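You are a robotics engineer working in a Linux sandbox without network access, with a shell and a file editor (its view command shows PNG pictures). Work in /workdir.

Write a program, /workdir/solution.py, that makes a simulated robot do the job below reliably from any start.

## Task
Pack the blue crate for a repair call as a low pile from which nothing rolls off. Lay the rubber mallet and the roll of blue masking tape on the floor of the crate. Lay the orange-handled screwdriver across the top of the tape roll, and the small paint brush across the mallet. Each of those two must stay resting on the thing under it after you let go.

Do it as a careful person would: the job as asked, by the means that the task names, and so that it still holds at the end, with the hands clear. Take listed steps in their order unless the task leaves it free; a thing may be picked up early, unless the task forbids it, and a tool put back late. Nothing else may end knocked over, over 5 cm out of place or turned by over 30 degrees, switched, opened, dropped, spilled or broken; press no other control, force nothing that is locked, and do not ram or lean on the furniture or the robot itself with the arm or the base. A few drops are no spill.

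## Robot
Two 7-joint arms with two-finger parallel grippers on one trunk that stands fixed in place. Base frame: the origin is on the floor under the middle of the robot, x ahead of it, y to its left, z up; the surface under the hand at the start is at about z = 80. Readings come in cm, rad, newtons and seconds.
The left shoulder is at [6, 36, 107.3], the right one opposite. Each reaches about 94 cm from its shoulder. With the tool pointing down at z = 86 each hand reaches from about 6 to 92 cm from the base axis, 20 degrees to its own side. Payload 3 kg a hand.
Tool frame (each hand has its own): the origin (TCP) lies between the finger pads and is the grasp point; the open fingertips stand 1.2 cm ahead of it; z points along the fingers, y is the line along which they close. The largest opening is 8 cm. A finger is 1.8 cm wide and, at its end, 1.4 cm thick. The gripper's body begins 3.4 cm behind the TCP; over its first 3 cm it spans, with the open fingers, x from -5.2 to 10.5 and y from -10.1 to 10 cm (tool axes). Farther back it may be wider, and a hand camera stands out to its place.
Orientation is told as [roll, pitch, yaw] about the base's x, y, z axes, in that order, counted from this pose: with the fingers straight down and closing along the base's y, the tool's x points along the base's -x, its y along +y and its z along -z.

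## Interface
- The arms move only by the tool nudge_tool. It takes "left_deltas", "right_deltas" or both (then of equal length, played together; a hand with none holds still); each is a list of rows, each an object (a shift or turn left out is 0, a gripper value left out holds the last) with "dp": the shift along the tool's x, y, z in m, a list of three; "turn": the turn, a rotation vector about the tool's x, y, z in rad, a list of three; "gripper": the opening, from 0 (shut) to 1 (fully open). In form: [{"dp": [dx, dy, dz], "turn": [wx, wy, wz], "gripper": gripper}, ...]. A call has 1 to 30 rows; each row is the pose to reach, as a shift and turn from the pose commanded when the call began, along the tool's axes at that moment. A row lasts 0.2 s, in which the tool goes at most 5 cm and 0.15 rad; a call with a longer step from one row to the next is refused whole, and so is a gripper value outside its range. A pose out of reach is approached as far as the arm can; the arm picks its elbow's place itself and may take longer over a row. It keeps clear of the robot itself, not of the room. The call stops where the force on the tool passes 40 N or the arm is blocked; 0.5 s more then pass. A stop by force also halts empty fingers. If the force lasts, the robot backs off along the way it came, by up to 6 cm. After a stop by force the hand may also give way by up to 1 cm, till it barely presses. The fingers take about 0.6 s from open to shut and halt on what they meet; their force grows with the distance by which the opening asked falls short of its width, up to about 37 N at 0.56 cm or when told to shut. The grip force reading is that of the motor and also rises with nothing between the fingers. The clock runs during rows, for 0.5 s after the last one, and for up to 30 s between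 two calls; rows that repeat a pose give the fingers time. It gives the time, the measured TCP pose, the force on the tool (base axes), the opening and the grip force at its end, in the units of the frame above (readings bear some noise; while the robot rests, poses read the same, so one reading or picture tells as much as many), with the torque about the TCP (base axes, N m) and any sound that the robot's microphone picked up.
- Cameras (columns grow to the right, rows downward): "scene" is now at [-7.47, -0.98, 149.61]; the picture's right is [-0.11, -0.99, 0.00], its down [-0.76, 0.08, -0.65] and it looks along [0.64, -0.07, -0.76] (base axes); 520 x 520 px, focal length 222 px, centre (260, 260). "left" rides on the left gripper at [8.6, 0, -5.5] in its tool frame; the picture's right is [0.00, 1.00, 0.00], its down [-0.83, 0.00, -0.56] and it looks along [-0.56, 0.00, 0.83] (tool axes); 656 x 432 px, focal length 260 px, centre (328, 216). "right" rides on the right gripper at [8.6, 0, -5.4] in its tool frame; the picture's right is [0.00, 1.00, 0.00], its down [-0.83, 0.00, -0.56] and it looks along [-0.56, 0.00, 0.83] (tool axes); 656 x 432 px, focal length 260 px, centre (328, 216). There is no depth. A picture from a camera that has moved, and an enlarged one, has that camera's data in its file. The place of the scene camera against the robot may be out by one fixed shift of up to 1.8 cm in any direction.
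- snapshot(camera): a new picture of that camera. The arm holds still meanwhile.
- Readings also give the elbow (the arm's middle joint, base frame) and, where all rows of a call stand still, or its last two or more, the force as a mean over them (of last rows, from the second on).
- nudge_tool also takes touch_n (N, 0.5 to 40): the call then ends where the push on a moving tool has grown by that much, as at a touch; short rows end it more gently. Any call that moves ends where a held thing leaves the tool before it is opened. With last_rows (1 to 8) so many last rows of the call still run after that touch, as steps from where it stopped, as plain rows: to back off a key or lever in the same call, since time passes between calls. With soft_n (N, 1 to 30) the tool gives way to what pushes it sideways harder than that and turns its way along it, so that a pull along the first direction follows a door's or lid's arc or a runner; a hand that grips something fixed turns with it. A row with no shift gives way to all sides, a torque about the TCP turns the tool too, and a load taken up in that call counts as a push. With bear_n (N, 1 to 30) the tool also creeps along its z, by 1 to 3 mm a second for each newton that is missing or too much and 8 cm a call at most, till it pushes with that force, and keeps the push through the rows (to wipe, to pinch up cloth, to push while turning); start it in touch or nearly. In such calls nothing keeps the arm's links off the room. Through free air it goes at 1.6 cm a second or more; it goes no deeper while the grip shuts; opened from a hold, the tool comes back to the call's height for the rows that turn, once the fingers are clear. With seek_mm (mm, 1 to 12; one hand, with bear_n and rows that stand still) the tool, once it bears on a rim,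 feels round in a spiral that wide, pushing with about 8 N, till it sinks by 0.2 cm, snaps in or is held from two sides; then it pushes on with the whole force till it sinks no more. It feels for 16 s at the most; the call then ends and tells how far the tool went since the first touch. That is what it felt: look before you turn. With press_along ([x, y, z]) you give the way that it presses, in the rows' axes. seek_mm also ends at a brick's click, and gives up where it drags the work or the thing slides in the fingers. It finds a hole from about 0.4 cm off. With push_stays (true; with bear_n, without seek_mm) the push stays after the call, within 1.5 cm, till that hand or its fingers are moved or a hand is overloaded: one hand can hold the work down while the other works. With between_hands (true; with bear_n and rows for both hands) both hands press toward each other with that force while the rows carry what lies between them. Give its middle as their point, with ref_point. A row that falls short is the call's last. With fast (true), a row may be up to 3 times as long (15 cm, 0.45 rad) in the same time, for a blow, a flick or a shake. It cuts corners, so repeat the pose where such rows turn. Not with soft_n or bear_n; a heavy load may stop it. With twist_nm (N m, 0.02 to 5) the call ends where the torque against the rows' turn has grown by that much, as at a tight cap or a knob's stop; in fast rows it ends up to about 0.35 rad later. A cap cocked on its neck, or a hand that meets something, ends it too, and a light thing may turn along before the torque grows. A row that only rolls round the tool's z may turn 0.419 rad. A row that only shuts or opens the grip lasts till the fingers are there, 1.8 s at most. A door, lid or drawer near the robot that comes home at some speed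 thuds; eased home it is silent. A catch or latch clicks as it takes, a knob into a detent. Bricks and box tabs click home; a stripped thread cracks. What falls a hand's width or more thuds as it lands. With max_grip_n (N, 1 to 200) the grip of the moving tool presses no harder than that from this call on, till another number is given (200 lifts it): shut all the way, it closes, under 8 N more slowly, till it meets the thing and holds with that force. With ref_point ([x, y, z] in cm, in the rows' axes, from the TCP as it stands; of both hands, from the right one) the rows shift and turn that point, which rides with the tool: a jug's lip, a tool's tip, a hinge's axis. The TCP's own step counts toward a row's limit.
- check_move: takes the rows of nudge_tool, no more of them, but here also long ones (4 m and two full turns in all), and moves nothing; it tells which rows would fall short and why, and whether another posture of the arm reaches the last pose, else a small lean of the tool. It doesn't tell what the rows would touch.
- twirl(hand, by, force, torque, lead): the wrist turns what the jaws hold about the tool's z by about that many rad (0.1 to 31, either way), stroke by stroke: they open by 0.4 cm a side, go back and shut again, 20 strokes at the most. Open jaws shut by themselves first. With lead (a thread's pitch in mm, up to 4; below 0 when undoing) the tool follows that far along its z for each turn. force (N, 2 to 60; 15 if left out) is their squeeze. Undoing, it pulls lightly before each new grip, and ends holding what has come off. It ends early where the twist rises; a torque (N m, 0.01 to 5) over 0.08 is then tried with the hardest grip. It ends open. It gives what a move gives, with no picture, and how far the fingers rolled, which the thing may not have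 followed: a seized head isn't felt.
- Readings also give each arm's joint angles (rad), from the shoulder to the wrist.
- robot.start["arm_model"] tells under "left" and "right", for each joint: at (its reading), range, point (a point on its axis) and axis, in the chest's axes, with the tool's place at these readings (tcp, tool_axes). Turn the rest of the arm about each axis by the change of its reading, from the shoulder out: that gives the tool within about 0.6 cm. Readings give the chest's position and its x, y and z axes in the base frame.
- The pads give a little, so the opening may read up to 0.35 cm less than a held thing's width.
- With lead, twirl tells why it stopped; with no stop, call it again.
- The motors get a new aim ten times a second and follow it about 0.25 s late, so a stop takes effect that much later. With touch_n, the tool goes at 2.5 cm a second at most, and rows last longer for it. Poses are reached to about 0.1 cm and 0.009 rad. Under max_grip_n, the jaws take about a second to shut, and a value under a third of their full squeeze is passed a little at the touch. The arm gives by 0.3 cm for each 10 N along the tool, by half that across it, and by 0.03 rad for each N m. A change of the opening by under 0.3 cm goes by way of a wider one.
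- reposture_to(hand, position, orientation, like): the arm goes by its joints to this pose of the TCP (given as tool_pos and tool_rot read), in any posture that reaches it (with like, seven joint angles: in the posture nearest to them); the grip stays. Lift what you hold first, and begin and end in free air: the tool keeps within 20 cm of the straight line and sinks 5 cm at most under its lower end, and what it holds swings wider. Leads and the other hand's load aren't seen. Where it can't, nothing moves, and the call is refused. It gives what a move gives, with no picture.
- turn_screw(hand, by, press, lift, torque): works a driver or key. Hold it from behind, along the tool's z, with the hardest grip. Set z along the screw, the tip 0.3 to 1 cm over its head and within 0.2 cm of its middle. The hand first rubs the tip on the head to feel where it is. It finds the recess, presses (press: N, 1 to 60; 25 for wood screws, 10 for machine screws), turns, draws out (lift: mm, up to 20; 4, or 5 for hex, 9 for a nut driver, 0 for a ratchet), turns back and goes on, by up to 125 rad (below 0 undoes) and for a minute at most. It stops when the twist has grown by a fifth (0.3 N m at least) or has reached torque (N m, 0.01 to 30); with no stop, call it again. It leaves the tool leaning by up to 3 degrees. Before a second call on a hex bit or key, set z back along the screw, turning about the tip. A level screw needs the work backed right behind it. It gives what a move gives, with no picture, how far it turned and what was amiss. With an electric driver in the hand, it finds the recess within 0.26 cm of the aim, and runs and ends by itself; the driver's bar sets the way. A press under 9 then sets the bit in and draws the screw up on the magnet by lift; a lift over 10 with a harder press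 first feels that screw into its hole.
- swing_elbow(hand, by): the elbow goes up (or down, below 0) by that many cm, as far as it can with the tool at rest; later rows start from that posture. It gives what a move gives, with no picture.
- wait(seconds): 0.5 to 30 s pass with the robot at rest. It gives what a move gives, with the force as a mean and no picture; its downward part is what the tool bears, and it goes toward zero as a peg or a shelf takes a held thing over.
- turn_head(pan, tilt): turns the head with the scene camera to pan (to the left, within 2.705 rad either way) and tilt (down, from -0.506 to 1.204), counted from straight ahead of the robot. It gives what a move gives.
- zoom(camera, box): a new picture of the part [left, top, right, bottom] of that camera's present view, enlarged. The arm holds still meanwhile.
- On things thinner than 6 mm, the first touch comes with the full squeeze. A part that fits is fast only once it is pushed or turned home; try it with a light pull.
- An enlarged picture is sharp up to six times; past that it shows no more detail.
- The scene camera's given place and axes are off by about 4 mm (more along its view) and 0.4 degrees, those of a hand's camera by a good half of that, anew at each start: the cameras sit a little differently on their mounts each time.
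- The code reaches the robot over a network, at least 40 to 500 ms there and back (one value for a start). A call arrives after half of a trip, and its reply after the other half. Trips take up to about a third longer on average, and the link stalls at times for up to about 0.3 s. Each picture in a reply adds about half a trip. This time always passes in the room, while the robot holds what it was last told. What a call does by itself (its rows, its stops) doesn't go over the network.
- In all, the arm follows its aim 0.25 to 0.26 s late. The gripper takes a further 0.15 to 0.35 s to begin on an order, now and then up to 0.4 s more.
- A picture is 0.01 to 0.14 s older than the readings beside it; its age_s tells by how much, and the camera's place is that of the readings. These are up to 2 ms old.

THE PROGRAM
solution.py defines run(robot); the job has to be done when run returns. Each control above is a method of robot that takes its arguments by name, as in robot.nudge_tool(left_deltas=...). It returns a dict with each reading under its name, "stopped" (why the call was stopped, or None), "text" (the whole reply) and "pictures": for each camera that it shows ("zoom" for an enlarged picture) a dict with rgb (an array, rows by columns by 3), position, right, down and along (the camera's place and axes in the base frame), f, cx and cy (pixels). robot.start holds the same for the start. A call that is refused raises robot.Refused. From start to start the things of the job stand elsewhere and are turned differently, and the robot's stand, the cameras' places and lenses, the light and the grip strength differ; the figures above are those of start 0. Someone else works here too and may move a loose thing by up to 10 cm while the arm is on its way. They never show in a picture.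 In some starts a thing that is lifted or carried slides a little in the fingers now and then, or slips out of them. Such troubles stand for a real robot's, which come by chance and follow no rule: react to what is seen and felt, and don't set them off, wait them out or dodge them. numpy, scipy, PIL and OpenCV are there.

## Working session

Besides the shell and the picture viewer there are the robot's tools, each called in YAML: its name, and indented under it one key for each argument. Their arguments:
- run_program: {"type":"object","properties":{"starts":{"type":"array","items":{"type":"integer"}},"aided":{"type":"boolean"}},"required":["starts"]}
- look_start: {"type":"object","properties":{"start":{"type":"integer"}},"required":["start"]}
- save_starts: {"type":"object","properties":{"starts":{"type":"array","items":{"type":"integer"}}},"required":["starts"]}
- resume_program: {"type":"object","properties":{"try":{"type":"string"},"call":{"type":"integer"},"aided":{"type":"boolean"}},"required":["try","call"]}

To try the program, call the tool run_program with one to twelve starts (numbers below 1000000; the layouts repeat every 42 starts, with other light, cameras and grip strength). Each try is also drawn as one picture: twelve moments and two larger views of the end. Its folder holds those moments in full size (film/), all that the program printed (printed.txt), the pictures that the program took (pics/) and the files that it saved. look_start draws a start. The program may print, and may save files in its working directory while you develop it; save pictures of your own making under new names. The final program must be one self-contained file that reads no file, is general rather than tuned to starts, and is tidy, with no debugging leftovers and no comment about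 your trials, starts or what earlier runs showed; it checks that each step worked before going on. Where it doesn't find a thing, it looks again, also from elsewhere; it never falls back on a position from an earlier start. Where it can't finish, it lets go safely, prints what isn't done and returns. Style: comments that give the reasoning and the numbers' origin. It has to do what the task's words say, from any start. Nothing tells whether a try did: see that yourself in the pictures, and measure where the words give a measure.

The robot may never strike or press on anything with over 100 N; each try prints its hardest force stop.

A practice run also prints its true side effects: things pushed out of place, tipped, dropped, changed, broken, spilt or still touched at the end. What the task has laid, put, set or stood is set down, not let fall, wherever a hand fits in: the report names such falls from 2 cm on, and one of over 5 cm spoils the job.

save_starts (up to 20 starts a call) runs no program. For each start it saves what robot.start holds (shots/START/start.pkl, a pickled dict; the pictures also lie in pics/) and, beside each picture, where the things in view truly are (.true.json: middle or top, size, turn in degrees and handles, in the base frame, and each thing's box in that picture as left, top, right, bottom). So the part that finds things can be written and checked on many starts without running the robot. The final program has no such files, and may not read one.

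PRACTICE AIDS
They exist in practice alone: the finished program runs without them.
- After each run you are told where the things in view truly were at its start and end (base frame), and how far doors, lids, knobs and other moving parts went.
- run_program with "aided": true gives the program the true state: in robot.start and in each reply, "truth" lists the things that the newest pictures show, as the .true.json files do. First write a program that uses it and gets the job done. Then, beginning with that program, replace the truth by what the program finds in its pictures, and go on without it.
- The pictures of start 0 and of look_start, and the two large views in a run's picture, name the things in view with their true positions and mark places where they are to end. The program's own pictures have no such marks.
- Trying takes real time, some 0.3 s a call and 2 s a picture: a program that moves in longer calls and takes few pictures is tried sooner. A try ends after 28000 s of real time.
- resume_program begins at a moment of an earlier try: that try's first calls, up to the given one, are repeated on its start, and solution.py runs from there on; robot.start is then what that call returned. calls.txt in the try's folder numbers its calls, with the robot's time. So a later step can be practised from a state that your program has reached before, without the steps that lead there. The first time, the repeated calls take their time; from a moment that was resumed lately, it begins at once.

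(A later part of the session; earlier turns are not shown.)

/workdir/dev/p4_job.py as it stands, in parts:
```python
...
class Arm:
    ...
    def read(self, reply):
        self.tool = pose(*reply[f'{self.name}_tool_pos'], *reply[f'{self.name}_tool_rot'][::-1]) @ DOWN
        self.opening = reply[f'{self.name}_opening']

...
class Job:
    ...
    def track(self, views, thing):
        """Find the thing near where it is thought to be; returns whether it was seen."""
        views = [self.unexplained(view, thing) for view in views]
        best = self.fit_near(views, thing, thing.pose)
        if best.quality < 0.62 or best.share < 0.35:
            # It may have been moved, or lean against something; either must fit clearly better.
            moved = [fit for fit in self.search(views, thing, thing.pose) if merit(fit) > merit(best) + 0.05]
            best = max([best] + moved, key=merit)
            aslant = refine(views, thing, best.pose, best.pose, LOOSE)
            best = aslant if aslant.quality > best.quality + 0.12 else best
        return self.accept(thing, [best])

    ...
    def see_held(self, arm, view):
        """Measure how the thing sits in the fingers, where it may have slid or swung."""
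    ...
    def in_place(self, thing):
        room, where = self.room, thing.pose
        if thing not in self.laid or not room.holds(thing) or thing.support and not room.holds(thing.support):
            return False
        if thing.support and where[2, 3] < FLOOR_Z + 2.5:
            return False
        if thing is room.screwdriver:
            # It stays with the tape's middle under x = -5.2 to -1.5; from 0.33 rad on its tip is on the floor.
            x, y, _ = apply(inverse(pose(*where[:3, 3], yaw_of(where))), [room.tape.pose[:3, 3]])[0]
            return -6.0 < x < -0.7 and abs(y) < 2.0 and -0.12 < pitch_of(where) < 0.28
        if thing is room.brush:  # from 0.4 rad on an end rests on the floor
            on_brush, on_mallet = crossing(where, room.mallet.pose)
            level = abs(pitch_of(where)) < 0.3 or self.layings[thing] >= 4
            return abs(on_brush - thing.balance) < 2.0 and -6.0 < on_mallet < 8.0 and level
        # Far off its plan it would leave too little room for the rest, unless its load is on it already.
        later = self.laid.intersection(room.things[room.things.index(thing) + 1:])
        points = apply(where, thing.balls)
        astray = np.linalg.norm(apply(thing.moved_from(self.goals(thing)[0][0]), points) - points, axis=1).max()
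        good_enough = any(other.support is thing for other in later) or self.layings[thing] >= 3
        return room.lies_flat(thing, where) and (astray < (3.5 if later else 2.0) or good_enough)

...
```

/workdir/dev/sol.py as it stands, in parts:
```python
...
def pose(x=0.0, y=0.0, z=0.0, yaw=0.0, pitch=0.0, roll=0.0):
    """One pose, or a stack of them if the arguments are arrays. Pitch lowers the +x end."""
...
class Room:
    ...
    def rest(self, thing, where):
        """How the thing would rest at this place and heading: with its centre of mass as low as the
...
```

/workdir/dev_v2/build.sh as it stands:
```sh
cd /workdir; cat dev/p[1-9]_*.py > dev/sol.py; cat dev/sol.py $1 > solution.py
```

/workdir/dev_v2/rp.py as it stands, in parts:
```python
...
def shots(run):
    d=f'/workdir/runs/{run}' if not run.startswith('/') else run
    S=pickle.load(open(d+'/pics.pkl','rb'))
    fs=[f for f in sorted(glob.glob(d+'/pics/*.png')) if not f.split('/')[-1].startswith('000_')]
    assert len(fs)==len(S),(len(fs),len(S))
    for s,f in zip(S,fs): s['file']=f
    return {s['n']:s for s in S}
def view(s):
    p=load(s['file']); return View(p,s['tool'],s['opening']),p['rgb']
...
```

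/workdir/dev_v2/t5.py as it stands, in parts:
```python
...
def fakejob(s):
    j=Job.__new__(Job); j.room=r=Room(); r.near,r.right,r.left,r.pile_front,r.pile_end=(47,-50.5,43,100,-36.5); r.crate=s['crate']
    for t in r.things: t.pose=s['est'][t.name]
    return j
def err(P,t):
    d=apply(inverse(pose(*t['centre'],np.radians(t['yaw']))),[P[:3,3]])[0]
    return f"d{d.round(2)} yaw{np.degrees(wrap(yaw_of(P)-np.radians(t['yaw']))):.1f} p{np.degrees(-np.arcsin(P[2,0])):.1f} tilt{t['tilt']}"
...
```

```bash
cd /workdir/dev; python - <<'E'
def sub(f,a,b,n=1):
    s=open(f).read(); assert s.count(a)==1,(f,a,s.count(a)); open(f,'w').write(s.replace(a,b))
j='p4_job.py'
sub(j,'''            best = aslant if aslant.quality > best.quality + 0.12 else best
''','''            sunk = aslant.pose[2, 3] < self.room.rest(thing, aslant.pose)[2, 3] - 0.7
            best = aslant if aslant.quality > best.quality + 0.12 and not sunk else best
''')
sub(j,"FLOOR_Z + 2.5:\n","FLOOR_Z + 2.2:\n")
E
bash build.sh dev/hook.py
cat > t9.py <<'E'
# replay see_held over each hold
from rp import *
from t5 import fakejob,err
import types,sys
for run in sys.argv[1:]:
    S=shots(run); N=sorted(S); arm=None
    for n in N:
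        s=S[n]
        if not s['thing']: arm=None; continue
        if arm is None: arm=types.SimpleNamespace(held=s['held']); print()
        j=fakejob(s); arm.tool=s['tool']; arm.thing=[t for t in j.room.things if t.name==s['thing']][0]
        if s['thing']=='tape' or s['thing'] not in s['truth']: continue
        j.see_held(arm,view(s)[0]); print(run,n,s['thing'],err(arm.thing.pose,s['truth'][s['thing']]))
E
(python t9.py 013_start0 013_start1 013_start5 013_start14 013_start8 2>&1 | grep -v '^$' | cut -c1-220 > /tmp/a.txt &  python t3.py > /tmp/b.txt 2>&1; wait); cat /tmp/a.txt /tmp/b.txt
```

```text
013_start0 36 mallet d[ 0.08  0.27 -1.13] yaw-0.6 p-4.8 tilt2
013_start0 38 mallet d[ 0.12  0.25 -1.17] yaw0.2 p-4.8 tilt1
013_start0 41 mallet d[ 0.17  0.31 -1.11] yaw-0.3 p-5.8 tilt2
013_start0 92 screwdriver d[-0.3   0.05 -0.25] yaw0.2 p4.2 tilt6
013_start0 94 screwdriver d[-0.53  0.12 -0.34] yaw-0.7 p5.7 tilt9
013_start0 97 screwdriver d[-0.33  0.08 -0.3 ] yaw-0.3 p3.1 tilt9
013_start0 141 brush d[-0.29  0.04  0.02] yaw-0.4 p-4.1 tilt3
013_start0 143 brush d[-0.21 -0.04  0.04] yaw-0.3 p-4.5 tilt3
013_start0 146 brush d[-0.23 -0.02  0.08] yaw-0.4 p1.2 tilt4
013_start0 149 brush d[-0.33 -0.01  0.11] yaw-0.4 p0.1 tilt3
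013_start0 151 brush d[-0.31 -0.02  0.08] yaw-0.3 p0.2 tilt3
013_start0 153 brush d[-0.3  -0.01  0.05] yaw-0.4 p0.2 tilt3
013_start1 23 mallet d[ 0.35  0.34 -0.79] yaw-0.4 p-3.1 tilt1
013_start1 26 mallet d[ 0.27  0.32 -0.86] yaw-0.6 p-4.9 tilt2
013_start1 47 mallet d[ 0.06 -0.1  -0.65] yaw-0.2 p-2.5 tilt1
013_start1 49 mallet d[ 0.13 -0.18 -0.7 ] yaw0.2 p-3.7 tilt2
013_start1 52 mallet d[ 0.17 -0.13 -0.74] yaw-0.0 p-5.2 tilt2
013_start1 127 screwdriver d[-0.29 -0.21 -0.44] yaw-0.4 p7.0 tilt10
013_start1 129 screwdriver d[-0.26 -0.28 -0.46] yaw-0.6 p3.6 tilt10
013_start1 132 screwdriver d[-0.27 -0.2  -0.3 ] yaw-0.3 p3.8 tilt10
013_start1 154 brush d[-0.01 -0.11  0.1 ] yaw0.1 p1.9 tilt1
013_start1 156 brush d[-0.01 -0.13  0.13] yaw-0.0 p0.0 tilt1
013_start1 159 brush d[-0.11 -0.15  0.12] yaw0.3 p0.7 tilt1
013_start1 162 brush d[-0.1  -0.1   0.22] yaw0.2 p-0.4 tilt1
013_start1 164 brush d[-0.12 -0.1   0.25] yaw0.1 p-0.5 tilt1
013_start1 166 brush d[-0.14 -0.13  0.25] yaw0.1 p-0.9 tilt1
013_start5 23 mallet d[ 0.45 -0.11 -0.79] yaw1.5 p-3.4 tilt3
013_start5 25 mallet d[ 0.49  0.06 -0.88] yaw0.5 p-3.4 tilt3
013_start5 28 mallet d[ 0.47  0.04 -0.9 ] yaw0.7 p-3.7 tilt4
013_start5 109 screwdriver d[0.21 0.32 0.24] yaw2.2 p-0.2 tilt56
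013_start5 111 screwdriver d[0.26 0.29 0.34] yaw2.5 p3.0 tilt56
013_start5 114 screwdriver d[0.24 0.32 0.65] yaw3.0 p2.0 tilt56
013_start5 137 screwdriver d[0.3  0.3  0.36] yaw3.4 p5.4 tilt89
013_start5 139 screwdriver d[0.32 0.37 0.41] yaw3.9 p4.3 tilt89
013_start5 142 screwdriver d[0.46 0.28 0.72] yaw3.1 p0.3 tilt89
013_start5 175 mallet d[ 0.3   0.03 -0.29] yaw0.1 p1.3 tilt1
013_start5 177 mallet d[ 0.35  0.07 -0.25] yaw0.1 p-2.4 tilt5
013_start5 180 mallet d[ 0.37  0.05 -0.25] yaw-0.1 p-1.8 tilt4
013_start5 213 screwdriver d[0.04 0.29 0.15] yaw1.8 p-15.6 tilt108
013_start5 215 screwdriver d[0.35 0.34 0.49] yaw1.6 p0.9 tilt107
013_start5 218 screwdriver d[0.36 0.21 0.51] yaw0.9 p3.2 tilt107
013_start5 251 screwdriver d[0.02 0.4  0.17] yaw2.5 p-15.7 tilt105
013_start5 253 screwdriver d[0.31 0.37 0.55] yaw1.9 p0.3 tilt104
013_start5 256 screwdriver d[0.39 0.32 0.48] yaw1.7 p4.3 tilt104
013_start5 279 brush d[ 0.08 -0.06  0.24] yaw-0.4 p-8.4 tilt7
013_start5 281 brush d[0.41 0.08 0.04] yaw0.1 p-4.2 tilt2
013_start5 284 brush d[0.33 0.07 0.4 ] yaw0.5 p0.2 tilt1
013_start5 287 brush d[0.39 0.05 0.41] yaw0.5 p0.6 tilt1
013_start5 289 brush d[0.4  0.03 0.54] yaw0.6 p0.2 tilt1
013_start14 48 mallet d[ 0.3   0.06 -0.55] yaw0.4 p-1.1 tilt3
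013_start14 51 mallet d[ 0.36  0.04 -0.55] yaw-0.1 p-3.3 tilt2
013_start14 80 mallet d[ 0.14  0.05 -0.79] yaw-0.8 p-2.5 tilt3
013_start14 82 mallet d[ 0.19  0.04 -0.9 ] yaw-0.7 p-4.2 tilt3
013_start14 85 mallet d[ 0.09  0.01 -0.9 ] yaw-0.6 p-2.9 tilt3
013_start14 157 screwdriver d[-0.78 -0.36  1.24] yaw-4.7 p3.9 tilt13
013_start14 159 screwdriver d[-0.29 -0.72  0.53] yaw-5.4 p9.4 tilt13
013_start14 162 screwdriver d[-0.31 -0.24  0.88] yaw-1.7 p4.0 tilt10
013_start14 211 mallet d[ 0.33 -0.04 -0.84] yaw0.3 p-4.7 tilt2
013_start14 213 mallet d[ 0.39 -0.03 -0.79] yaw-0.4 p-5.1 tilt2
013_start14 216 mallet d[ 0.36 -0.02 -0.89] yaw0.2 p-5.4 tilt2
013_start14 238 brush d[-0.19 -0.    0.08] yaw-0.0 p-1.3 tilt2
013_start14 240 brush d[-0.2   0.    0.07] yaw-0.3 p0.3 tilt1
013_start14 243 brush d[-0.22 -0.    0.11] yaw-0.5 p0.7 tilt1
013_start14 246 brush d[-0.34  0.08  0.15] yaw-0.6 p-2.5 tilt4
013_start14 248 brush d[-0.27 -0.01  0.11] yaw-0.5 p-2.7 tilt4
013_start8 24 mallet d[ 0.31  0.08 -1.17] yaw-0.3 p-5.3 tilt2
013_start8 26 mallet d[ 0.29  0.11 -1.24] yaw-0.5 p-3.5 tilt1
013_start8 29 mallet d[ 0.24  0.14 -1.27] yaw-0.0 p-3.2 tilt1
013_start8 84 screwdriver d[-0.11 -0.08 -0.04] yaw1.1 p6.7 tilt11
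013_start8 88 screwdriver d[-0.27 -0.07  0.07] yaw0.7 p5.6 tilt12
013_start8 108 screwdriver d[-0.05 -0.1  -0.68] yaw-0.7 p10.2 tilt7
013_start8 110 screwdriver d[-0.03 -0.11 -0.72] yaw-1.1 p4.4 tilt8
013_start8 113 screwdriver d[ 0.09 -0.1  -0.5 ] yaw-0.1 p-0.5 tilt8
013_start8 135 brush d[-0.02 -0.06 -0.06] yaw-0.9 p-5.1 tilt4
013_start8 137 brush d[ 0.03 -0.07 -0.19] yaw-0.3 p-1.5 tilt2
013_start8 140 brush d[-0.08 -0.07 -0.23] yaw-0.6 p1.6 tilt4
013_start8 143 brush d[-0.06  0.01 -0.13] yaw-0.6 p0.8 tilt3
013_start8 145 brush d[-0.08 -0.03 -0.13] yaw-0.6 p0.9 tilt3
013_start8 147 brush d[-0.08 -0.03 -0.15] yaw-0.6 p0.9 tilt3
0 (-1, 1) | mal strokeL(3,21d,z81.9,-3,3) R(7,7d*) | tap L(0,0d) | scr R(5,28d) | bru strokeR(1,28d,z81.9,3,-7) R(4,0d) 5.1
1 (1, 1) | mal liftL(3,7d->66,16,153) R(1,7d) | tap L(1,7d) | scr R(1,14d) | bru R(1,7d) 1.4
2 (-1, -1) | mal L(2,7d) | tap L(0,0d) | scr R(0,5d) | bru R(1,0d) 1.5
3 (1, 1) | mal L(2,15d) | tap L(0,0d) | scr R(2,8d) | bru R(1,0d) 1.6
4 (-1, -1) | mal liftL(2,7d->70,12,-180) R(1,7d) | tap L(1,7d) | scr R(3,9d) | bru R(1,0d) 1.4
5 (-1, 1) | mal L(2,14d) | tap L(1,7d) | scr strokeR(5,28d,z84.6,-6,0) R(4,9d) | bru R(1,0d) 3.0
6 (-1, 1) | mal R(2,7d) | tap L(1,0d) | scr strokeR(8,48d,z84.7,-3,-0) strokeR(7,41d,z84.7,-2,6) strokeR(6,34d,z84.6,-3,1) strokeR(6,28d,z84.5,-2,2) R(10,9d*) | bru R(1,0d) 5.8
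7 (-1, -1) | mal R(2,7d) | tap R(4,7d*) | scr R(2,8d) | bru R(1,0d) 1.2
8 (1, 1) | mal R(2,0d) | tap L(0,0d) | scr dragR(3,14d->70,-48,-21) R(0,0d) | bru R(1,0d) 2.9
9 (-1, -1) | mal liftL(3,7d->70,12,-67) R(1,7d) | tap R(0,7d) | scr liftR(9,14d->62,8,-178) R(0,0d) | bru R(1,0d) 2.4
10 (1, -1) | mal R(2,10d) | tap L(4,21d) | scr R(9,9d*) | bru R(1,0d) 3.0
11 (-1, -1) | mal L(1,7d) | tap L(0,0d) | scr R(1,8d) | bru R(1,0d) 1.8
12 (-1, -1) | mal L(4,22d) | tap L(1,7d) | scr R(0,0d) | bru R(1,0d) 1.6
13 (-1, -1) | mal L(1,15d) | tap L(0,0d) | scr strokeR(8,41d,z84.7,-2,-6) strokeR(6,34d,z84.6,-2,-6) strokeR(6,28d,z84.4,-2,-6) R(7,9d*) | bru R(1,0d) 5.9
14 (1, 1) | mal liftL(4,0d->59,12,86) R(1,7d) | tap liftL(3,21d->63,20,10) R(0,7d) | scr R(15,28d*) | bru R(1,0d) 2.4
15 (-1, 1) | mal R(1,0d) | tap L(1,7d) | scr R(1,8d) | bru R(1,0d) 1.7
16 (1, -1) | mal R(5,0d*) | tap L(1,7d) | scr R(7,9d*) | bru R(1,0d) 1.4
17 (-1, -1) | mal liftL(6,15d->67,20,-122) R(2,7d) | tap L(1,7d) | scr liftR(9,21d->79,-40,-146) R(1,8d) | bru R(1,0d) 2.5
18 (1, 1) | mal L(1,7d) | tap L(3,28d) | scr R(3,14d) | bru R(3,0d) 1.6
19 (1, 1) | mal L(3,19d) | tap L(0,0d) | scr dragR(6,14d->78,-48,-165) R(0,7d) | bru R(1,0d) 2.8
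```

run_program:
  starts: [6,13,19,16,10,17]
  aided: true

```text
start 6: the program ran to its end; ended at 456 s after 192 calls; force stops 0; side effects: none; picture: runs/014_start6/film.png
truly, at the start (base frame, cm): rubber mallet middle [70.8, 18.5, 82.9], turned -178.0 degrees; blue crate top [68.7, -12.9, 80.6], turned -83.0 degrees; masking tape middle [78.3, 33.0, 81.2], turned -89.0 degrees; cross screwdriver middle [97.0, -43.8, 81.5], turned 78.0 degrees; paint brush middle [81.9, -48.4, 80.6], turned 156.0 degrees; blue crate middle [68.7, -12.9, 87.5], turned -83.0 degrees
truly, at the end (base frame, cm): rubber mallet middle [64.6, -13.6, 83.5], turned -62.0 degrees; blue crate top [68.7, -12.9, 80.6], turned -83.0 degrees; masking tape middle [70.4, -5.4, 81.8], turned -114.0 degrees; cross screwdriver middle [72.4, -2.1, 83.2], turned 58.0 degrees; paint brush middle [66.8, -17.1, 84.4], turned -153.0 degrees
Trying again: there is less room for the hand at the screwdriver than it seemed.
Trying again: the brush lies elsewhere now.
Packed: mallet and tape on the floor of the crate, screwdriver on the tape, brush on the mallet.

start 13: the program ran to its end; ended at 717 s after 313 calls; force stops 0; side effects: none; picture: runs/014_start13/film.png
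truly, at the start (base frame, cm): rubber mallet middle [80.4, 20.0, 82.9], turned -180.0 degrees; blue crate top [66.7, -9.0, 80.6], turned 0.0 degrees; masking tape middle [80.4, 32.0, 81.2], turned 90.0 degrees; cross screwdriver middle [93.1, -26.6, 81.5], turned 100.0 degrees; paint brush middle [56.6, -35.6, 80.6], turned -45.0 degrees; blue crate middle [66.7, -9.0, 87.5], turned 0.0 degrees; wound stator middle [104.3, -19.8, 97.2], turned 89.0 degrees; wound stator middle [104.5, -24.2, 93.5], turned 179.0 degrees; wound stator middle [104.3, -15.4, 100.9], turned 88.0 degrees; wound stator middle [104.4, -28.6, 89.8], turned 88.0 degrees; wound stator middle [104.3, -15.4, 93.5], turned 91.0 degrees; wound stator middle [104.4, -19.8, 89.8], turned 90.0 degrees; wound stator middle [104.3, -11.0, 104.6], turned 89.0 degrees; wound stator middle [104.4, -11.0, 97.2], turned 89.0 degrees; wound stator middle [104.4, -24.2, 86.1], turned -179.0 degrees; wound stator middle [104.3, -33.0, 86.1], turned 90.0 degrees
truly, at the end (base frame, cm): rubber mallet middle [67.3, -5.1, 83.5], turned -21.0 degrees; blue crate top [66.7, -9.0, 80.6], turned 0.0 degrees; masking tape middle [58.8, -12.1, 81.8], turned 141.0 degrees; cross screwdriver middle [92.7, -28.3, 81.5], turned 109.0 degrees; paint brush middle [56.6, -35.6, 80.6], turned -45.0 degrees
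Trying again: the mallet is not where it was.
Trying again: the mallet is not where it was.
Trying again: the mallet is not where it was.
Trying again: the mallet is not where it was.
Trying again: the mallet is not where it was.
Trying again: the mallet is not where it was.
Trying again: there is less room for the hand at the screwdriver than it seemed.
Trying again: there is less room for the hand at the screwdriver than it seemed.
Trying again: there is less room for the hand at the screwdriver than it seemed.
Trying again: there is less room for the hand at the screwdriver than it seemed.
Trying again: the screwdriver is not where it was.
Not finished: too many setbacks with the screwdriver. Not in place: screwdriver, brush.

start 19: the program ran to its end; ended at 356 s after 157 calls; force stops 0; side effects: none; picture: runs/014_start19/film.png
truly, at the start (base frame, cm): rubber mallet middle [75.4, 20.0, 82.9], turned -180.0 degrees; blue crate top [69.3, -11.0, 80.6], turned 78.0 degrees; masking tape middle [86.0, 33.3, 81.2], turned -175.0 degrees; cross screwdriver middle [89.8, -44.8, 81.5], turned -135.0 degrees; paint brush middle [54.9, -41.2, 80.6], turned 171.0 degrees; blue crate middle [69.3, -11.0, 87.5], turned 78.0 degrees
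truly, at the end (base frame, cm): rubber mallet middle [73.4, -12.0, 83.5], turned -124.0 degrees; blue crate top [69.3, -11.0, 80.6], turned 78.0 degrees; masking tape middle [68.7, -2.7, 81.8], turned -83.0 degrees; cross screwdriver middle [66.5, -4.8, 84.1], turned -136.0 degrees; paint brush middle [71.2, -14.2, 84.2], turned -33.0 degrees
Packed: mallet and tape on the floor of the crate, screwdriver on the tape, brush on the mallet.

start 16: the program ran to its end; ended at 323 s after 143 calls; force stops 0; side effects: none; picture: runs/014_start16/film.png
truly, at the start (base frame, cm): rubber mallet middle [69.1, 16.1, 82.9], turned 175.0 degrees; blue crate top [72.4, -10.3, 80.6], turned 169.0 degrees; masking tape middle [80.5, 33.3, 81.2], turned 7.0 degrees; cross screwdriver middle [89.6, -43.1, 81.5], turned 79.0 degrees; paint brush middle [58.2, -41.4, 80.6], turned 110.0 degrees; blue crate middle [72.4, -10.3, 87.5], turned 169.0 degrees
truly, at the end (base frame, cm): rubber mallet middle [73.1, -6.0, 83.5], turned -32.0 degrees; blue crate top [72.4, -10.3, 80.6], turned 169.0 degrees; masking tape middle [64.1, -10.4, 81.8], turned -32.0 degrees; cross screwdriver middle [62.3, -7.8, 84.1], turned 119.0 degrees; paint brush middle [76.8, -8.1, 84.4], turned -120.0 degrees
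Trying again: the mallet is not where it was.
Packed: mallet and tape on the floor of the crate, screwdriver on the tape, brush on the mallet.

start 10: the program ran to its end; ended at 293 s after 129 calls; force stops 0; side effects: none; picture: runs/014_start10/film.png
truly, at the start (base frame, cm): rubber mallet middle [76.0, 15.1, 82.9], turned -180.0 degrees; blue crate top [66.7, -17.1, 80.6], turned 178.0 degrees; masking tape middle [93.3, 30.5, 81.2], turned 117.0 degrees; cross screwdriver middle [69.0, -40.4, 81.5], turned 3.0 degrees; paint brush middle [58.6, -51.8, 80.6], turned 166.0 degrees; blue crate middle [66.7, -17.1, 87.5], turned 178.0 degrees
truly, at the end (base frame, cm): rubber mallet middle [67.1, -21.3, 83.5], turned 20.0 degrees; blue crate top [66.7, -17.1, 80.6], turned 178.0 degrees; masking tape middle [59.5, -14.3, 81.8], turned -40.0 degrees; cross screwdriver middle [56.5, -12.4, 84.0], turned 142.0 degrees; paint brush middle [70.2, -20.0, 84.3], turned -70.0 degrees
Packed: mallet and tape on the floor of the crate, screwdriver on the tape, brush on the mallet.

start 17: the program ran to its end; ended at 432 s after 205 calls; force stops 0; side effects: none; picture: runs/014_start17/film.png
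truly, at the start (base frame, cm): rubber mallet middle [75.6, 19.6, 82.9], turned -2.0 degrees; blue crate top [73.4, -11.6, 80.6], turned 22.0 degrees; masking tape middle [61.4, 38.5, 81.2], turned 177.0 degrees; cross screwdriver middle [96.3, -43.6, 81.5], turned -176.0 degrees; paint brush middle [65.9, -42.1, 80.6], turned -111.0 degrees; blue crate middle [73.4, -11.6, 87.5], turned 22.0 degrees
truly, at the end (base frame, cm): rubber mallet middle [72.3, -7.5, 83.5], turned 1.0 degrees; blue crate top [73.4, -11.6, 80.6], turned 22.0 degrees; masking tape middle [66.5, -17.0, 81.8], turned -174.0 degrees; cross screwdriver middle [69.3, -17.2, 83.4], turned -7.0 degrees; paint brush middle [74.9, -7.1, 84.3], turned -87.0 degrees
Trying again: the right arm was stopped on its way.
Packed: mallet and tape on the floor of the crate, screwdriver on the tape, brush on the mallet.
```

```bash
cd /workdir/runs; cut -c1-185 014_start13/log.txt | grep -v -E "^\[[0-9]+ [0-9]+s\]  (held|below|crate)"
```

```text
[9 13s]  see mallet True q0.71/1.00 n9 (80.77,19.90,82.04 y179.2 p-1.5 r0.0) ERR s-0.37 l0.10 y-0.8 tz82.9 tilt0
[9 13s]  see tape True q0.97/1.00 n9 (80.23,31.87,81.30 y-80.4 p-0.3 r1.2) ERR s-0.13 l0.17 y0.0 tz81.2 tilt0
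[9 13s]  see screwdriver True q0.52/0.98 n7 (92.87,-26.66,81.28 y102.2 p2.2 r0.3) ERR s-0.02 l0.24 y2.2 tz81.5 tilt0
[9 13s]  see brush True q0.83/1.00 n9 (56.58,-35.47,80.60 y-44.7 p0.0 r0.1) ERR s-0.11 l0.08 y0.3 tz80.6 tilt0
[9 13s] ADVANCE mallet
[10 35s] PICK mallet left c1.0 o5.0 tilt14 (73.28,20.00,82.54 y179.2 p-11.8 r6.7) at [7.5 0.  0.3] stop None
[14 44s]  see mallet True q0.78/0.60 n1 (80.52,20.05,82.12 y-179.9 p-3.1 r-0.3) ERR s-0.12 l-0.05 y0.1 tz82.9 tilt0
[17 51s]  see mallet False q0.57/0.50 n1 (80.41,20.04,82.14 y179.8 p-3.5 r-0.1) ERR s-0.01 l-0.04 y-0.2 tz82.9 tilt0
[17 51s] SETBACK the mallet is not where it was
[19 56s] ADVANCE mallet
[19 56s] FIND mallet
[28 81s]  see mallet True q0.68/0.99 n9 (80.17,19.92,82.00 y180.0 p-3.5 r-0.0) ERR s0.23 l0.08 y-0.0 tz82.9 tilt0
[28 81s] PICK mallet left c1.1 o5.0 tilt15 (72.71,19.92,82.76 y180.0 p-13.8 r6.7) at [7.5 0.  0.3] stop None
[32 93s]  see mallet True q0.78/0.57 n1 (80.54,20.04,82.09 y-179.9 p-3.2 r-0.3) ERR s-0.14 l-0.04 y0.1 tz82.9 tilt0
[35 100s]  see mallet False q0.58/0.50 n1 (80.42,20.03,82.14 y179.8 p-3.5 r-0.1) ERR s-0.02 l-0.03 y-0.2 tz82.9 tilt0
[35 100s] SETBACK the mallet is not where it was
[37 106s] ADVANCE mallet
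[37 106s] FIND mallet
[46 130s]  see mallet True q0.68/0.99 n9 (80.24,19.93,82.09 y-179.9 p-3.6 r-0.0) ERR s0.16 l0.07 y0.1 tz82.9 tilt0
[46 130s] PICK mallet left c1.1 o5.0 tilt16 (72.78,19.92,82.86 y-179.9 p-14.0 r6.6) at [7.5 0.  0.3] stop None
[50 142s]  see mallet True q0.79/0.57 n1 (80.54,20.06,82.09 y-179.9 p-3.2 r-0.3) ERR s-0.14 l-0.06 y0.1 tz82.9 tilt0
[53 149s]  see mallet False q0.56/0.50 n1 (80.44,20.04,82.13 y179.8 p-3.3 r-0.1) ERR s-0.04 l-0.04 y-0.2 tz82.9 tilt0
[53 149s] SETBACK the mallet is not where it was
[55 154s] ADVANCE mallet
[55 154s] FIND mallet
[64 180s]  see mallet True q0.68/1.00 n9 (80.17,19.92,82.00 y179.9 p-3.7 r-0.0) ERR s0.23 l0.08 y-0.1 tz82.9 tilt0
[64 180s] PICK mallet left c1.1 o5.0 tilt16 (72.71,19.93,82.79 y179.9 p-14.0 r6.6) at [ 7.5 -0.   0.3] stop None
[68 192s]  see mallet True q0.78/0.58 n1 (80.51,20.04,82.09 y-179.9 p-3.2 r-0.3) ERR s-0.11 l-0.04 y0.1 tz82.9 tilt0
[71 199s]  see mallet False q0.57/0.51 n1 (80.42,20.05,82.13 y179.8 p-3.3 r-0.1) ERR s-0.02 l-0.05 y-0.2 tz82.9 tilt0
[71 199s] SETBACK the mallet is not where it was
[73 204s] ADVANCE mallet
[73 204s] FIND mallet
[82 229s]  see mallet True q0.68/0.98 n9 (80.18,19.93,82.00 y179.9 p-3.7 r-0.0) ERR s0.22 l0.07 y-0.1 tz82.9 tilt0
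[82 229s] PICK mallet left c1.1 o5.0 tilt16 (72.71,19.94,82.77 y179.9 p-14.0 r6.7) at [7.5 0.  0.3] stop None
[86 241s]  see mallet True q0.79/0.57 n1 (80.51,20.06,82.09 y-179.9 p-3.2 r-0.3) ERR s-0.11 l-0.06 y0.1 tz82.9 tilt0
[89 247s]  see mallet False q0.58/0.50 n1 (80.46,20.05,82.13 y179.8 p-3.5 r-0.1) ERR s-0.06 l-0.05 y-0.2 tz82.9 tilt0
[89 247s] SETBACK the mallet is not where it was
[91 253s] ADVANCE mallet
[91 253s] FIND mallet
[100 278s]  see mallet True q0.68/0.98 n9 (80.20,19.85,82.00 y-180.0 p-3.6 r-0.0) ERR s0.20 l0.15 y0.0 tz82.9 tilt0
[100 278s] PICK mallet left c1.1 o5.0 tilt15 (72.73,19.84,82.77 y-180.0 p-13.9 r6.7) at [7.5 0.  0.3] stop None
[104 289s]  see mallet True q0.79/0.58 n1 (80.52,20.02,82.09 y-179.9 p-3.2 r-0.3) ERR s-0.12 l-0.02 y0.1 tz82.9 tilt0
[107 296s]  see mallet False q0.59/0.51 n1 (80.41,20.03,82.13 y179.8 p-3.4 r-0.2) ERR s-0.01 l-0.03 y-0.2 tz82.9 tilt0
[107 296s] SETBACK the mallet is not where it was
[109 301s] ADVANCE mallet
[109 301s] FIND mallet
[118 326s]  see mallet True q0.68/0.99 n9 (80.18,19.92,82.08 y180.0 p-3.4 r0.0) ERR s0.22 l0.08 y-0.0 tz82.9 tilt0
[118 326s] PICK mallet left c1.1 o5.0 tilt7 (72.71,19.92,82.83 y180.0 p-6.9 r0.0) at [7.5 0.  0.3] stop None
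[122 339s]  see mallet True q0.79/0.62 n1 (80.51,20.06,82.10 y-179.9 p-3.4 r-0.3) ERR s-0.11 l-0.06 y0.1 tz82.9 tilt0
[125 346s]  see mallet True q0.69/0.50 n1 (80.48,20.04,82.13 y179.8 p-3.6 r-0.2) ERR s-0.08 l-0.04 y-0.2 tz82.9 tilt0
[128 352s]  gripped 2.29 (-7.51,-0.09,0.22 y0.0 p3.6 r0.2)
[139 377s]    stop  [74.11, -7.7, 83.36] [-0.7, -0.5, -2.7]
[139 377s]  down (67.15,-5.10,82.70 y-21.2 p-3.4 r0.0) dz0.11
[146 388s]  see mallet True q0.69/0.81 n1 (67.25,-5.18,82.74 y-21.3 p-2.7 r-0.4) ERR s-0.02 l-0.09 y-0.3 tz83.5 tilt0
[146 388s] ADVANCE tape
[146 388s] PICK tape left c0.0 o4.4 tilt1 (82.17,27.59,81.65 y-155.4 p1.1 r0.6) at [-0.   4.7  0.3] stop None
[149 395s]  see tape True q1.00/1.00 n1 (80.48,32.09,81.32 y-83.7 p0.3 r-0.5) ERR s0.09 l-0.08 y0.0 tz81.2 tilt0
[152 402s]  see tape True q1.00/0.85 n1 (80.45,32.11,81.33 y-87.0 p0.3 r-0.4) ERR s0.11 l-0.05 y0.0 tz81.2 tilt0
[155 409s]  gripped 1.85 (0.04,-4.76,-0.40 y0.2 p0.0 r0.1)
[166 434s]    stop  [63.33, -13.05, 82.31] [-0.4, -0.4, -0.2]
[166 434s]  down (58.80,-11.84,81.85 y-104.0 p-0.0 r0.0) dz0.08
[173 445s]  see tape True q0.97/1.00 n1 (58.65,-12.05,81.87 y-101.8 p-1.7 r0.2) ERR s0.14 l0.06 y0.0 tz81.8 tilt0
[173 445s] ADVANCE screwdriver
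[174 453s] STROKE screwdriver right c6.9 (93.95,-30.26,84.68 y-8.1 p-27.8 r27.8) (91.61,-35.89,84.68 y-8.1 p-27.8 r27.8)
[177 460s]  see screwdriver True q0.88/0.72 n1 (93.33,-26.54,81.31 y99.5 p2.8 r-0.2) ERR s0.02 l-0.23 y-0.5 tz81.5 tilt0
[180 466s]  see screwdriver True q0.76/1.00 n1 (93.28,-26.56,81.32 y99.1 p3.1 r0.0) ERR s0.01 l-0.19 y-0.9 tz81.5 tilt0
[182 472s]    stop  [94.12, -30.18, 84.75] [0.3, 0.6, 0.9]
[183 476s]  ended (91.49,-35.66,83.37 y-11.2 p-27.9 r27.9)
[187 482s]  see screwdriver True q0.85/0.74 n1 (92.44,-27.72,81.24 y108.8 p3.0 r0.4) ERR s-0.00 l-0.26 y-0.2 tz81.5 tilt0
[187 482s] ADVANCE screwdriver
[187 482s] STROKE screwdriver right c8.1 (94.80,-33.02,84.67 y-4.2 p-31.4 r12.5) (93.62,-35.88,84.67 y-4.2 p-31.4 r12.5)
[190 487s]  see screwdriver True q0.81/0.35 n1 (92.58,-27.66,81.31 y107.5 p3.3 r-0.1) ERR s0.01 l-0.41 y-1.5 tz81.5 tilt0
[193 493s]  see screwdriver True q0.80/0.89 n1 (92.35,-27.79,81.34 y108.8 p3.0 r0.0) ERR s-0.04 l-0.14 y-0.2 tz81.5 tilt0
[195 499s]    stop  [94.72, -33.14, 84.77] [-0.8, 0.0, 0.4]
[196 502s]  ended (93.56,-35.95,84.11 y-4.2 p-31.2 r12.5)
[200 508s]  see screwdriver True q0.84/0.48 n1 (92.46,-27.83,81.24 y109.6 p2.6 r0.0) ERR s-0.01 l-0.49 y-1.4 tz81.5 tilt0
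[200 508s] ADVANCE screwdriver
[200 508s] STROKE screwdriver right c8.1 (94.91,-33.12,84.62 y-4.2 p-31.4 r12.5) (93.73,-35.98,84.62 y-4.2 p-31.4 r12.5)
[203 512s]  see screwdriver True q0.79/0.34 n1 (92.46,-27.79,81.31 y108.7 p3.3 r-0.0) ERR s0.03 l-0.50 y-2.3 tz81.5 tilt0
[206 518s]  see screwdriver True q0.80/0.89 n1 (92.22,-27.95,81.34 y110.3 p3.2 r0.1) ERR s-0.04 l-0.22 y-0.7 tz81.5 tilt0
[208 524s]    stop  [94.81, -33.16, 84.78] [-0.8, 0.3, 1.0]
[209 527s]  ended (93.48,-36.10,83.99 y-3.6 p-31.3 r12.8)
[213 533s]  see screwdriver True q0.84/0.51 n1 (92.39,-27.88,81.25 y115.6 p2.8 r0.2) ERR s-0.07 l-0.40 y-1.4 tz81.5 tilt0
[213 533s] ADVANCE screwdriver
[213 533s] STROKE screwdriver right c10.2 (95.24,-32.95,84.69 y-6.4 p-37.5 r14.6) (95.24,-36.05,84.69 y-6.4 p-37.5 r14.6)
[216 538s]  see screwdriver True q0.92/0.19 n1 (91.72,-27.82,81.26 y115.4 p10.4 r0.5) ERR s0.29 l0.17 y-1.6 tz81.5 tilt0
[219 544s]  see screwdriver True q0.78/0.80 n1 (92.20,-27.98,81.32 y115.6 p4.0 r0.8) ERR s-0.07 l-0.19 y-1.4 tz81.5 tilt0
[221 550s]    stop  [95.05, -33.06, 84.83] [-0.4, -0.2, 0.7]
[222 553s]  ended (95.03,-36.15,84.34 y-6.8 p-37.6 r14.9)
[226 559s]  see screwdriver True q0.78/0.20 n1 (92.13,-28.24,81.24 y118.2 p2.7 r0.1) ERR s-0.10 l0.12 y4.2 tz81.5 tilt0
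[226 559s] ADVANCE screwdriver
[226 559s] STROKE screwdriver right c10.0 (95.26,-33.17,84.67 y-6.4 p-37.5 r14.6) (95.26,-36.27,84.67 y-6.4 p-37.5 r14.6)
[229 564s]  see screwdriver True q0.90/0.19 n1 (91.96,-27.89,81.26 y113.2 p9.8 r0.3) ERR s0.29 l0.13 y-0.8 tz81.5 tilt0
[229 564s] SETBACK there is less room for the hand at the screwdriver than it seemed
[229 564s] ADVANCE screwdriver
[229 564s] STROKE screwdriver right c8.7 (94.44,-32.80,85.53 y-6.4 p-37.5 r14.6) (94.44,-35.90,85.53 y-6.4 p-37.5 r14.6)
[232 568s]  see screwdriver True q0.93/0.24 n1 (92.28,-27.72,81.25 y110.1 p10.0 r-0.4) ERR s0.31 l-0.23 y-3.9 tz81.5 tilt0
[235 573s]  see screwdriver True q0.83/0.78 n1 (92.45,-28.05,81.31 y113.1 p3.9 r-0.3) ERR s-0.06 l-0.24 y-0.9 tz81.5 tilt0
[238 582s]  ended (94.86,-36.11,85.23 y-6.7 p-37.4 r14.7)
[242 588s]  see screwdriver True q0.78/0.22 n1 (92.38,-28.09,81.24 y115.8 p2.8 r0.1) ERR s-0.06 l-0.17 y1.8 tz81.5 tilt0
[242 588s] ADVANCE screwdriver
[242 588s] STROKE screwdriver right c10.0 (95.24,-33.15,84.68 y-6.4 p-37.5 r14.6) (95.24,-36.25,84.68 y-6.4 p-37.5 r14.6)
[245 592s]  see screwdriver True q0.92/0.19 n1 (92.02,-27.86,81.26 y112.7 p9.7 r0.3) ERR s0.30 l0.07 y-1.3 tz81.5 tilt0
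[245 592s] SETBACK there is less room for the hand at the screwdriver than it seemed
[245 592s] ADVANCE screwdriver
[245 592s] STROKE screwdriver right c8.7 (94.43,-32.80,85.53 y-6.4 p-37.5 r14.6) (94.43,-35.90,85.53 y-6.4 p-37.5 r14.6)
[248 596s]  see screwdriver True q0.92/0.24 n1 (92.29,-27.71,81.25 y110.1 p9.9 r-0.3) ERR s0.32 l-0.24 y-3.9 tz81.5 tilt0
[251 601s]  see screwdriver True q0.83/0.78 n1 (92.42,-28.05,81.31 y113.0 p3.9 r0.6) ERR s-0.04 l-0.23 y-1.0 tz81.5 tilt0
[254 609s]  ended (94.89,-36.11,85.27 y-6.1 p-37.5 r14.8)
[258 615s]  see screwdriver True q0.78/0.21 n1 (92.35,-28.08,81.23 y116.2 p2.7 r0.1) ERR s-0.05 l-0.14 y2.2 tz81.5 tilt0
[258 615s] ADVANCE screwdriver
[258 615s] STROKE screwdriver right c10.0 (95.26,-33.12,84.67 y-6.4 p-37.5 r14.6) (95.26,-36.22,84.67 y-6.4 p-37.5 r14.6)
[261 620s]  see screwdriver True q0.92/0.19 n1 (91.92,-27.89,81.25 y113.1 p10.1 r-1.2) ERR s0.30 l0.17 y-0.9 tz81.5 tilt0
[261 620s] SETBACK there is less room for the hand at the screwdriver than it seemed
[261 620s] ADVANCE screwdriver
[261 620s] STROKE screwdriver right c8.6 (94.34,-32.82,85.56 y-6.4 p-37.5 r14.6) (94.34,-35.92,85.56 y-6.4 p-37.5 r14.6)
[264 623s]  see screwdriver True q0.92/0.25 n1 (92.23,-27.74,81.25 y110.1 p10.1 r-2.3) ERR s0.31 l-0.18 y-3.9 tz81.5 tilt0
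[267 629s]  see screwdriver True q0.83/0.76 n1 (92.34,-28.10,81.32 y113.5 p3.6 r-2.0) ERR s-0.06 l-0.13 y-0.5 tz81.5 tilt0
[270 637s]  ended (94.72,-36.03,85.13 y-5.7 p-37.9 r14.5)
[274 643s]  see screwdriver True q0.78/0.21 n1 (92.27,-28.14,81.23 y116.7 p2.7 r0.1) ERR s-0.07 l-0.05 y2.7 tz81.5 tilt0
[274 643s] ADVANCE screwdriver
[274 643s] STROKE screwdriver right c10.0 (95.24,-33.15,84.67 y-6.4 p-37.5 r14.6) (95.24,-36.25,84.67 y-6.4 p-37.5 r14.6)
[277 647s]  see screwdriver True q0.91/0.19 n1 (91.98,-27.91,81.26 y113.1 p9.7 r0.4) ERR s0.27 l0.13 y-0.9 tz81.5 tilt0
[277 647s] SETBACK there is less room for the hand at the screwdriver than it seemed
[277 647s] ADVANCE screwdriver
[277 647s] STROKE screwdriver right c8.6 (94.45,-32.83,85.52 y-6.4 p-37.5 r14.6) (94.45,-35.93,85.52 y-6.4 p-37.5 r14.6)
[280 650s]  see screwdriver True q0.94/0.25 n1 (92.37,-27.73,81.28 y109.9 p9.2 r-1.0) ERR s0.27 l-0.31 y-4.1 tz81.5 tilt0
[283 656s]  see screwdriver True q0.82/0.76 n1 (92.39,-28.07,81.33 y113.7 p3.3 r0.2) ERR s-0.05 l-0.19 y-0.3 tz81.5 tilt0
[286 665s]  ended (94.88,-36.10,85.33 y-5.7 p-37.5 r14.7)
[290 671s]  see screwdriver True q0.76/0.21 n1 (92.17,-28.21,81.24 y117.9 p2.7 r0.2) ERR s-0.09 l0.08 y3.9 tz81.5 tilt0
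[290 671s] ADVANCE screwdriver
[290 671s] STROKE screwdriver right c10.0 (95.27,-33.15,84.66 y-6.4 p-37.5 r14.6) (95.27,-36.25,84.66 y-6.4 p-37.5 r14.6)
[293 676s]  see screwdriver False q0.50/0.62 n1 (97.78,-37.49,81.30 y-57.2 p2.3 r0.6) ERR s-10.85 l-1.28 y-171.2 tz81.5 tilt0
[293 676s] SETBACK the screwdriver is not where it was
[293 676s] ADVANCE screwdriver
[293 676s] FIND screwdriver
[299 685s]  see screwdriver True q0.63/1.00 n11 (92.27,-28.24,81.32 y114.2 p3.0 r0.0) ERR s-0.16 l-0.01 y0.2 tz81.5 tilt0
[299 685s] STROKE screwdriver right c9.2 (94.96,-33.38,84.78 y-6.4 p-37.5 r14.6) (94.96,-36.48,84.78 y-6.4 p-37.5 r14.6)
[302 691s]  see screwdriver True q0.92/0.19 n1 (91.90,-27.92,81.25 y113.4 p10.2 r-0.9) ERR s0.28 l0.20 y-0.6 tz81.5 tilt0
[305 697s]  see screwdriver True q0.79/0.83 n1 (92.41,-28.07,81.30 y113.3 p3.6 r-0.4) ERR s-0.06 l-0.20 y-0.7 tz81.5 tilt0
[307 703s]    stop  [95.05, -33.22, 84.79] [-0.4, -0.2, -0.1]
[308 705s]  ended (95.01,-36.43,84.41 y-7.3 p-37.3 r14.6)
[312 711s]  see screwdriver True q0.79/0.20 n1 (92.49,-28.38,81.25 y113.6 p2.7 r0.0) ERR s-0.01 l0.22 y4.6 tz81.5 tilt0
[313 717s] END real 1263 tries {'mallet': (7, 1), 'tape': (1, 1), 'screwdriver': (15, 0), 'brush': (0, 0)}
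```

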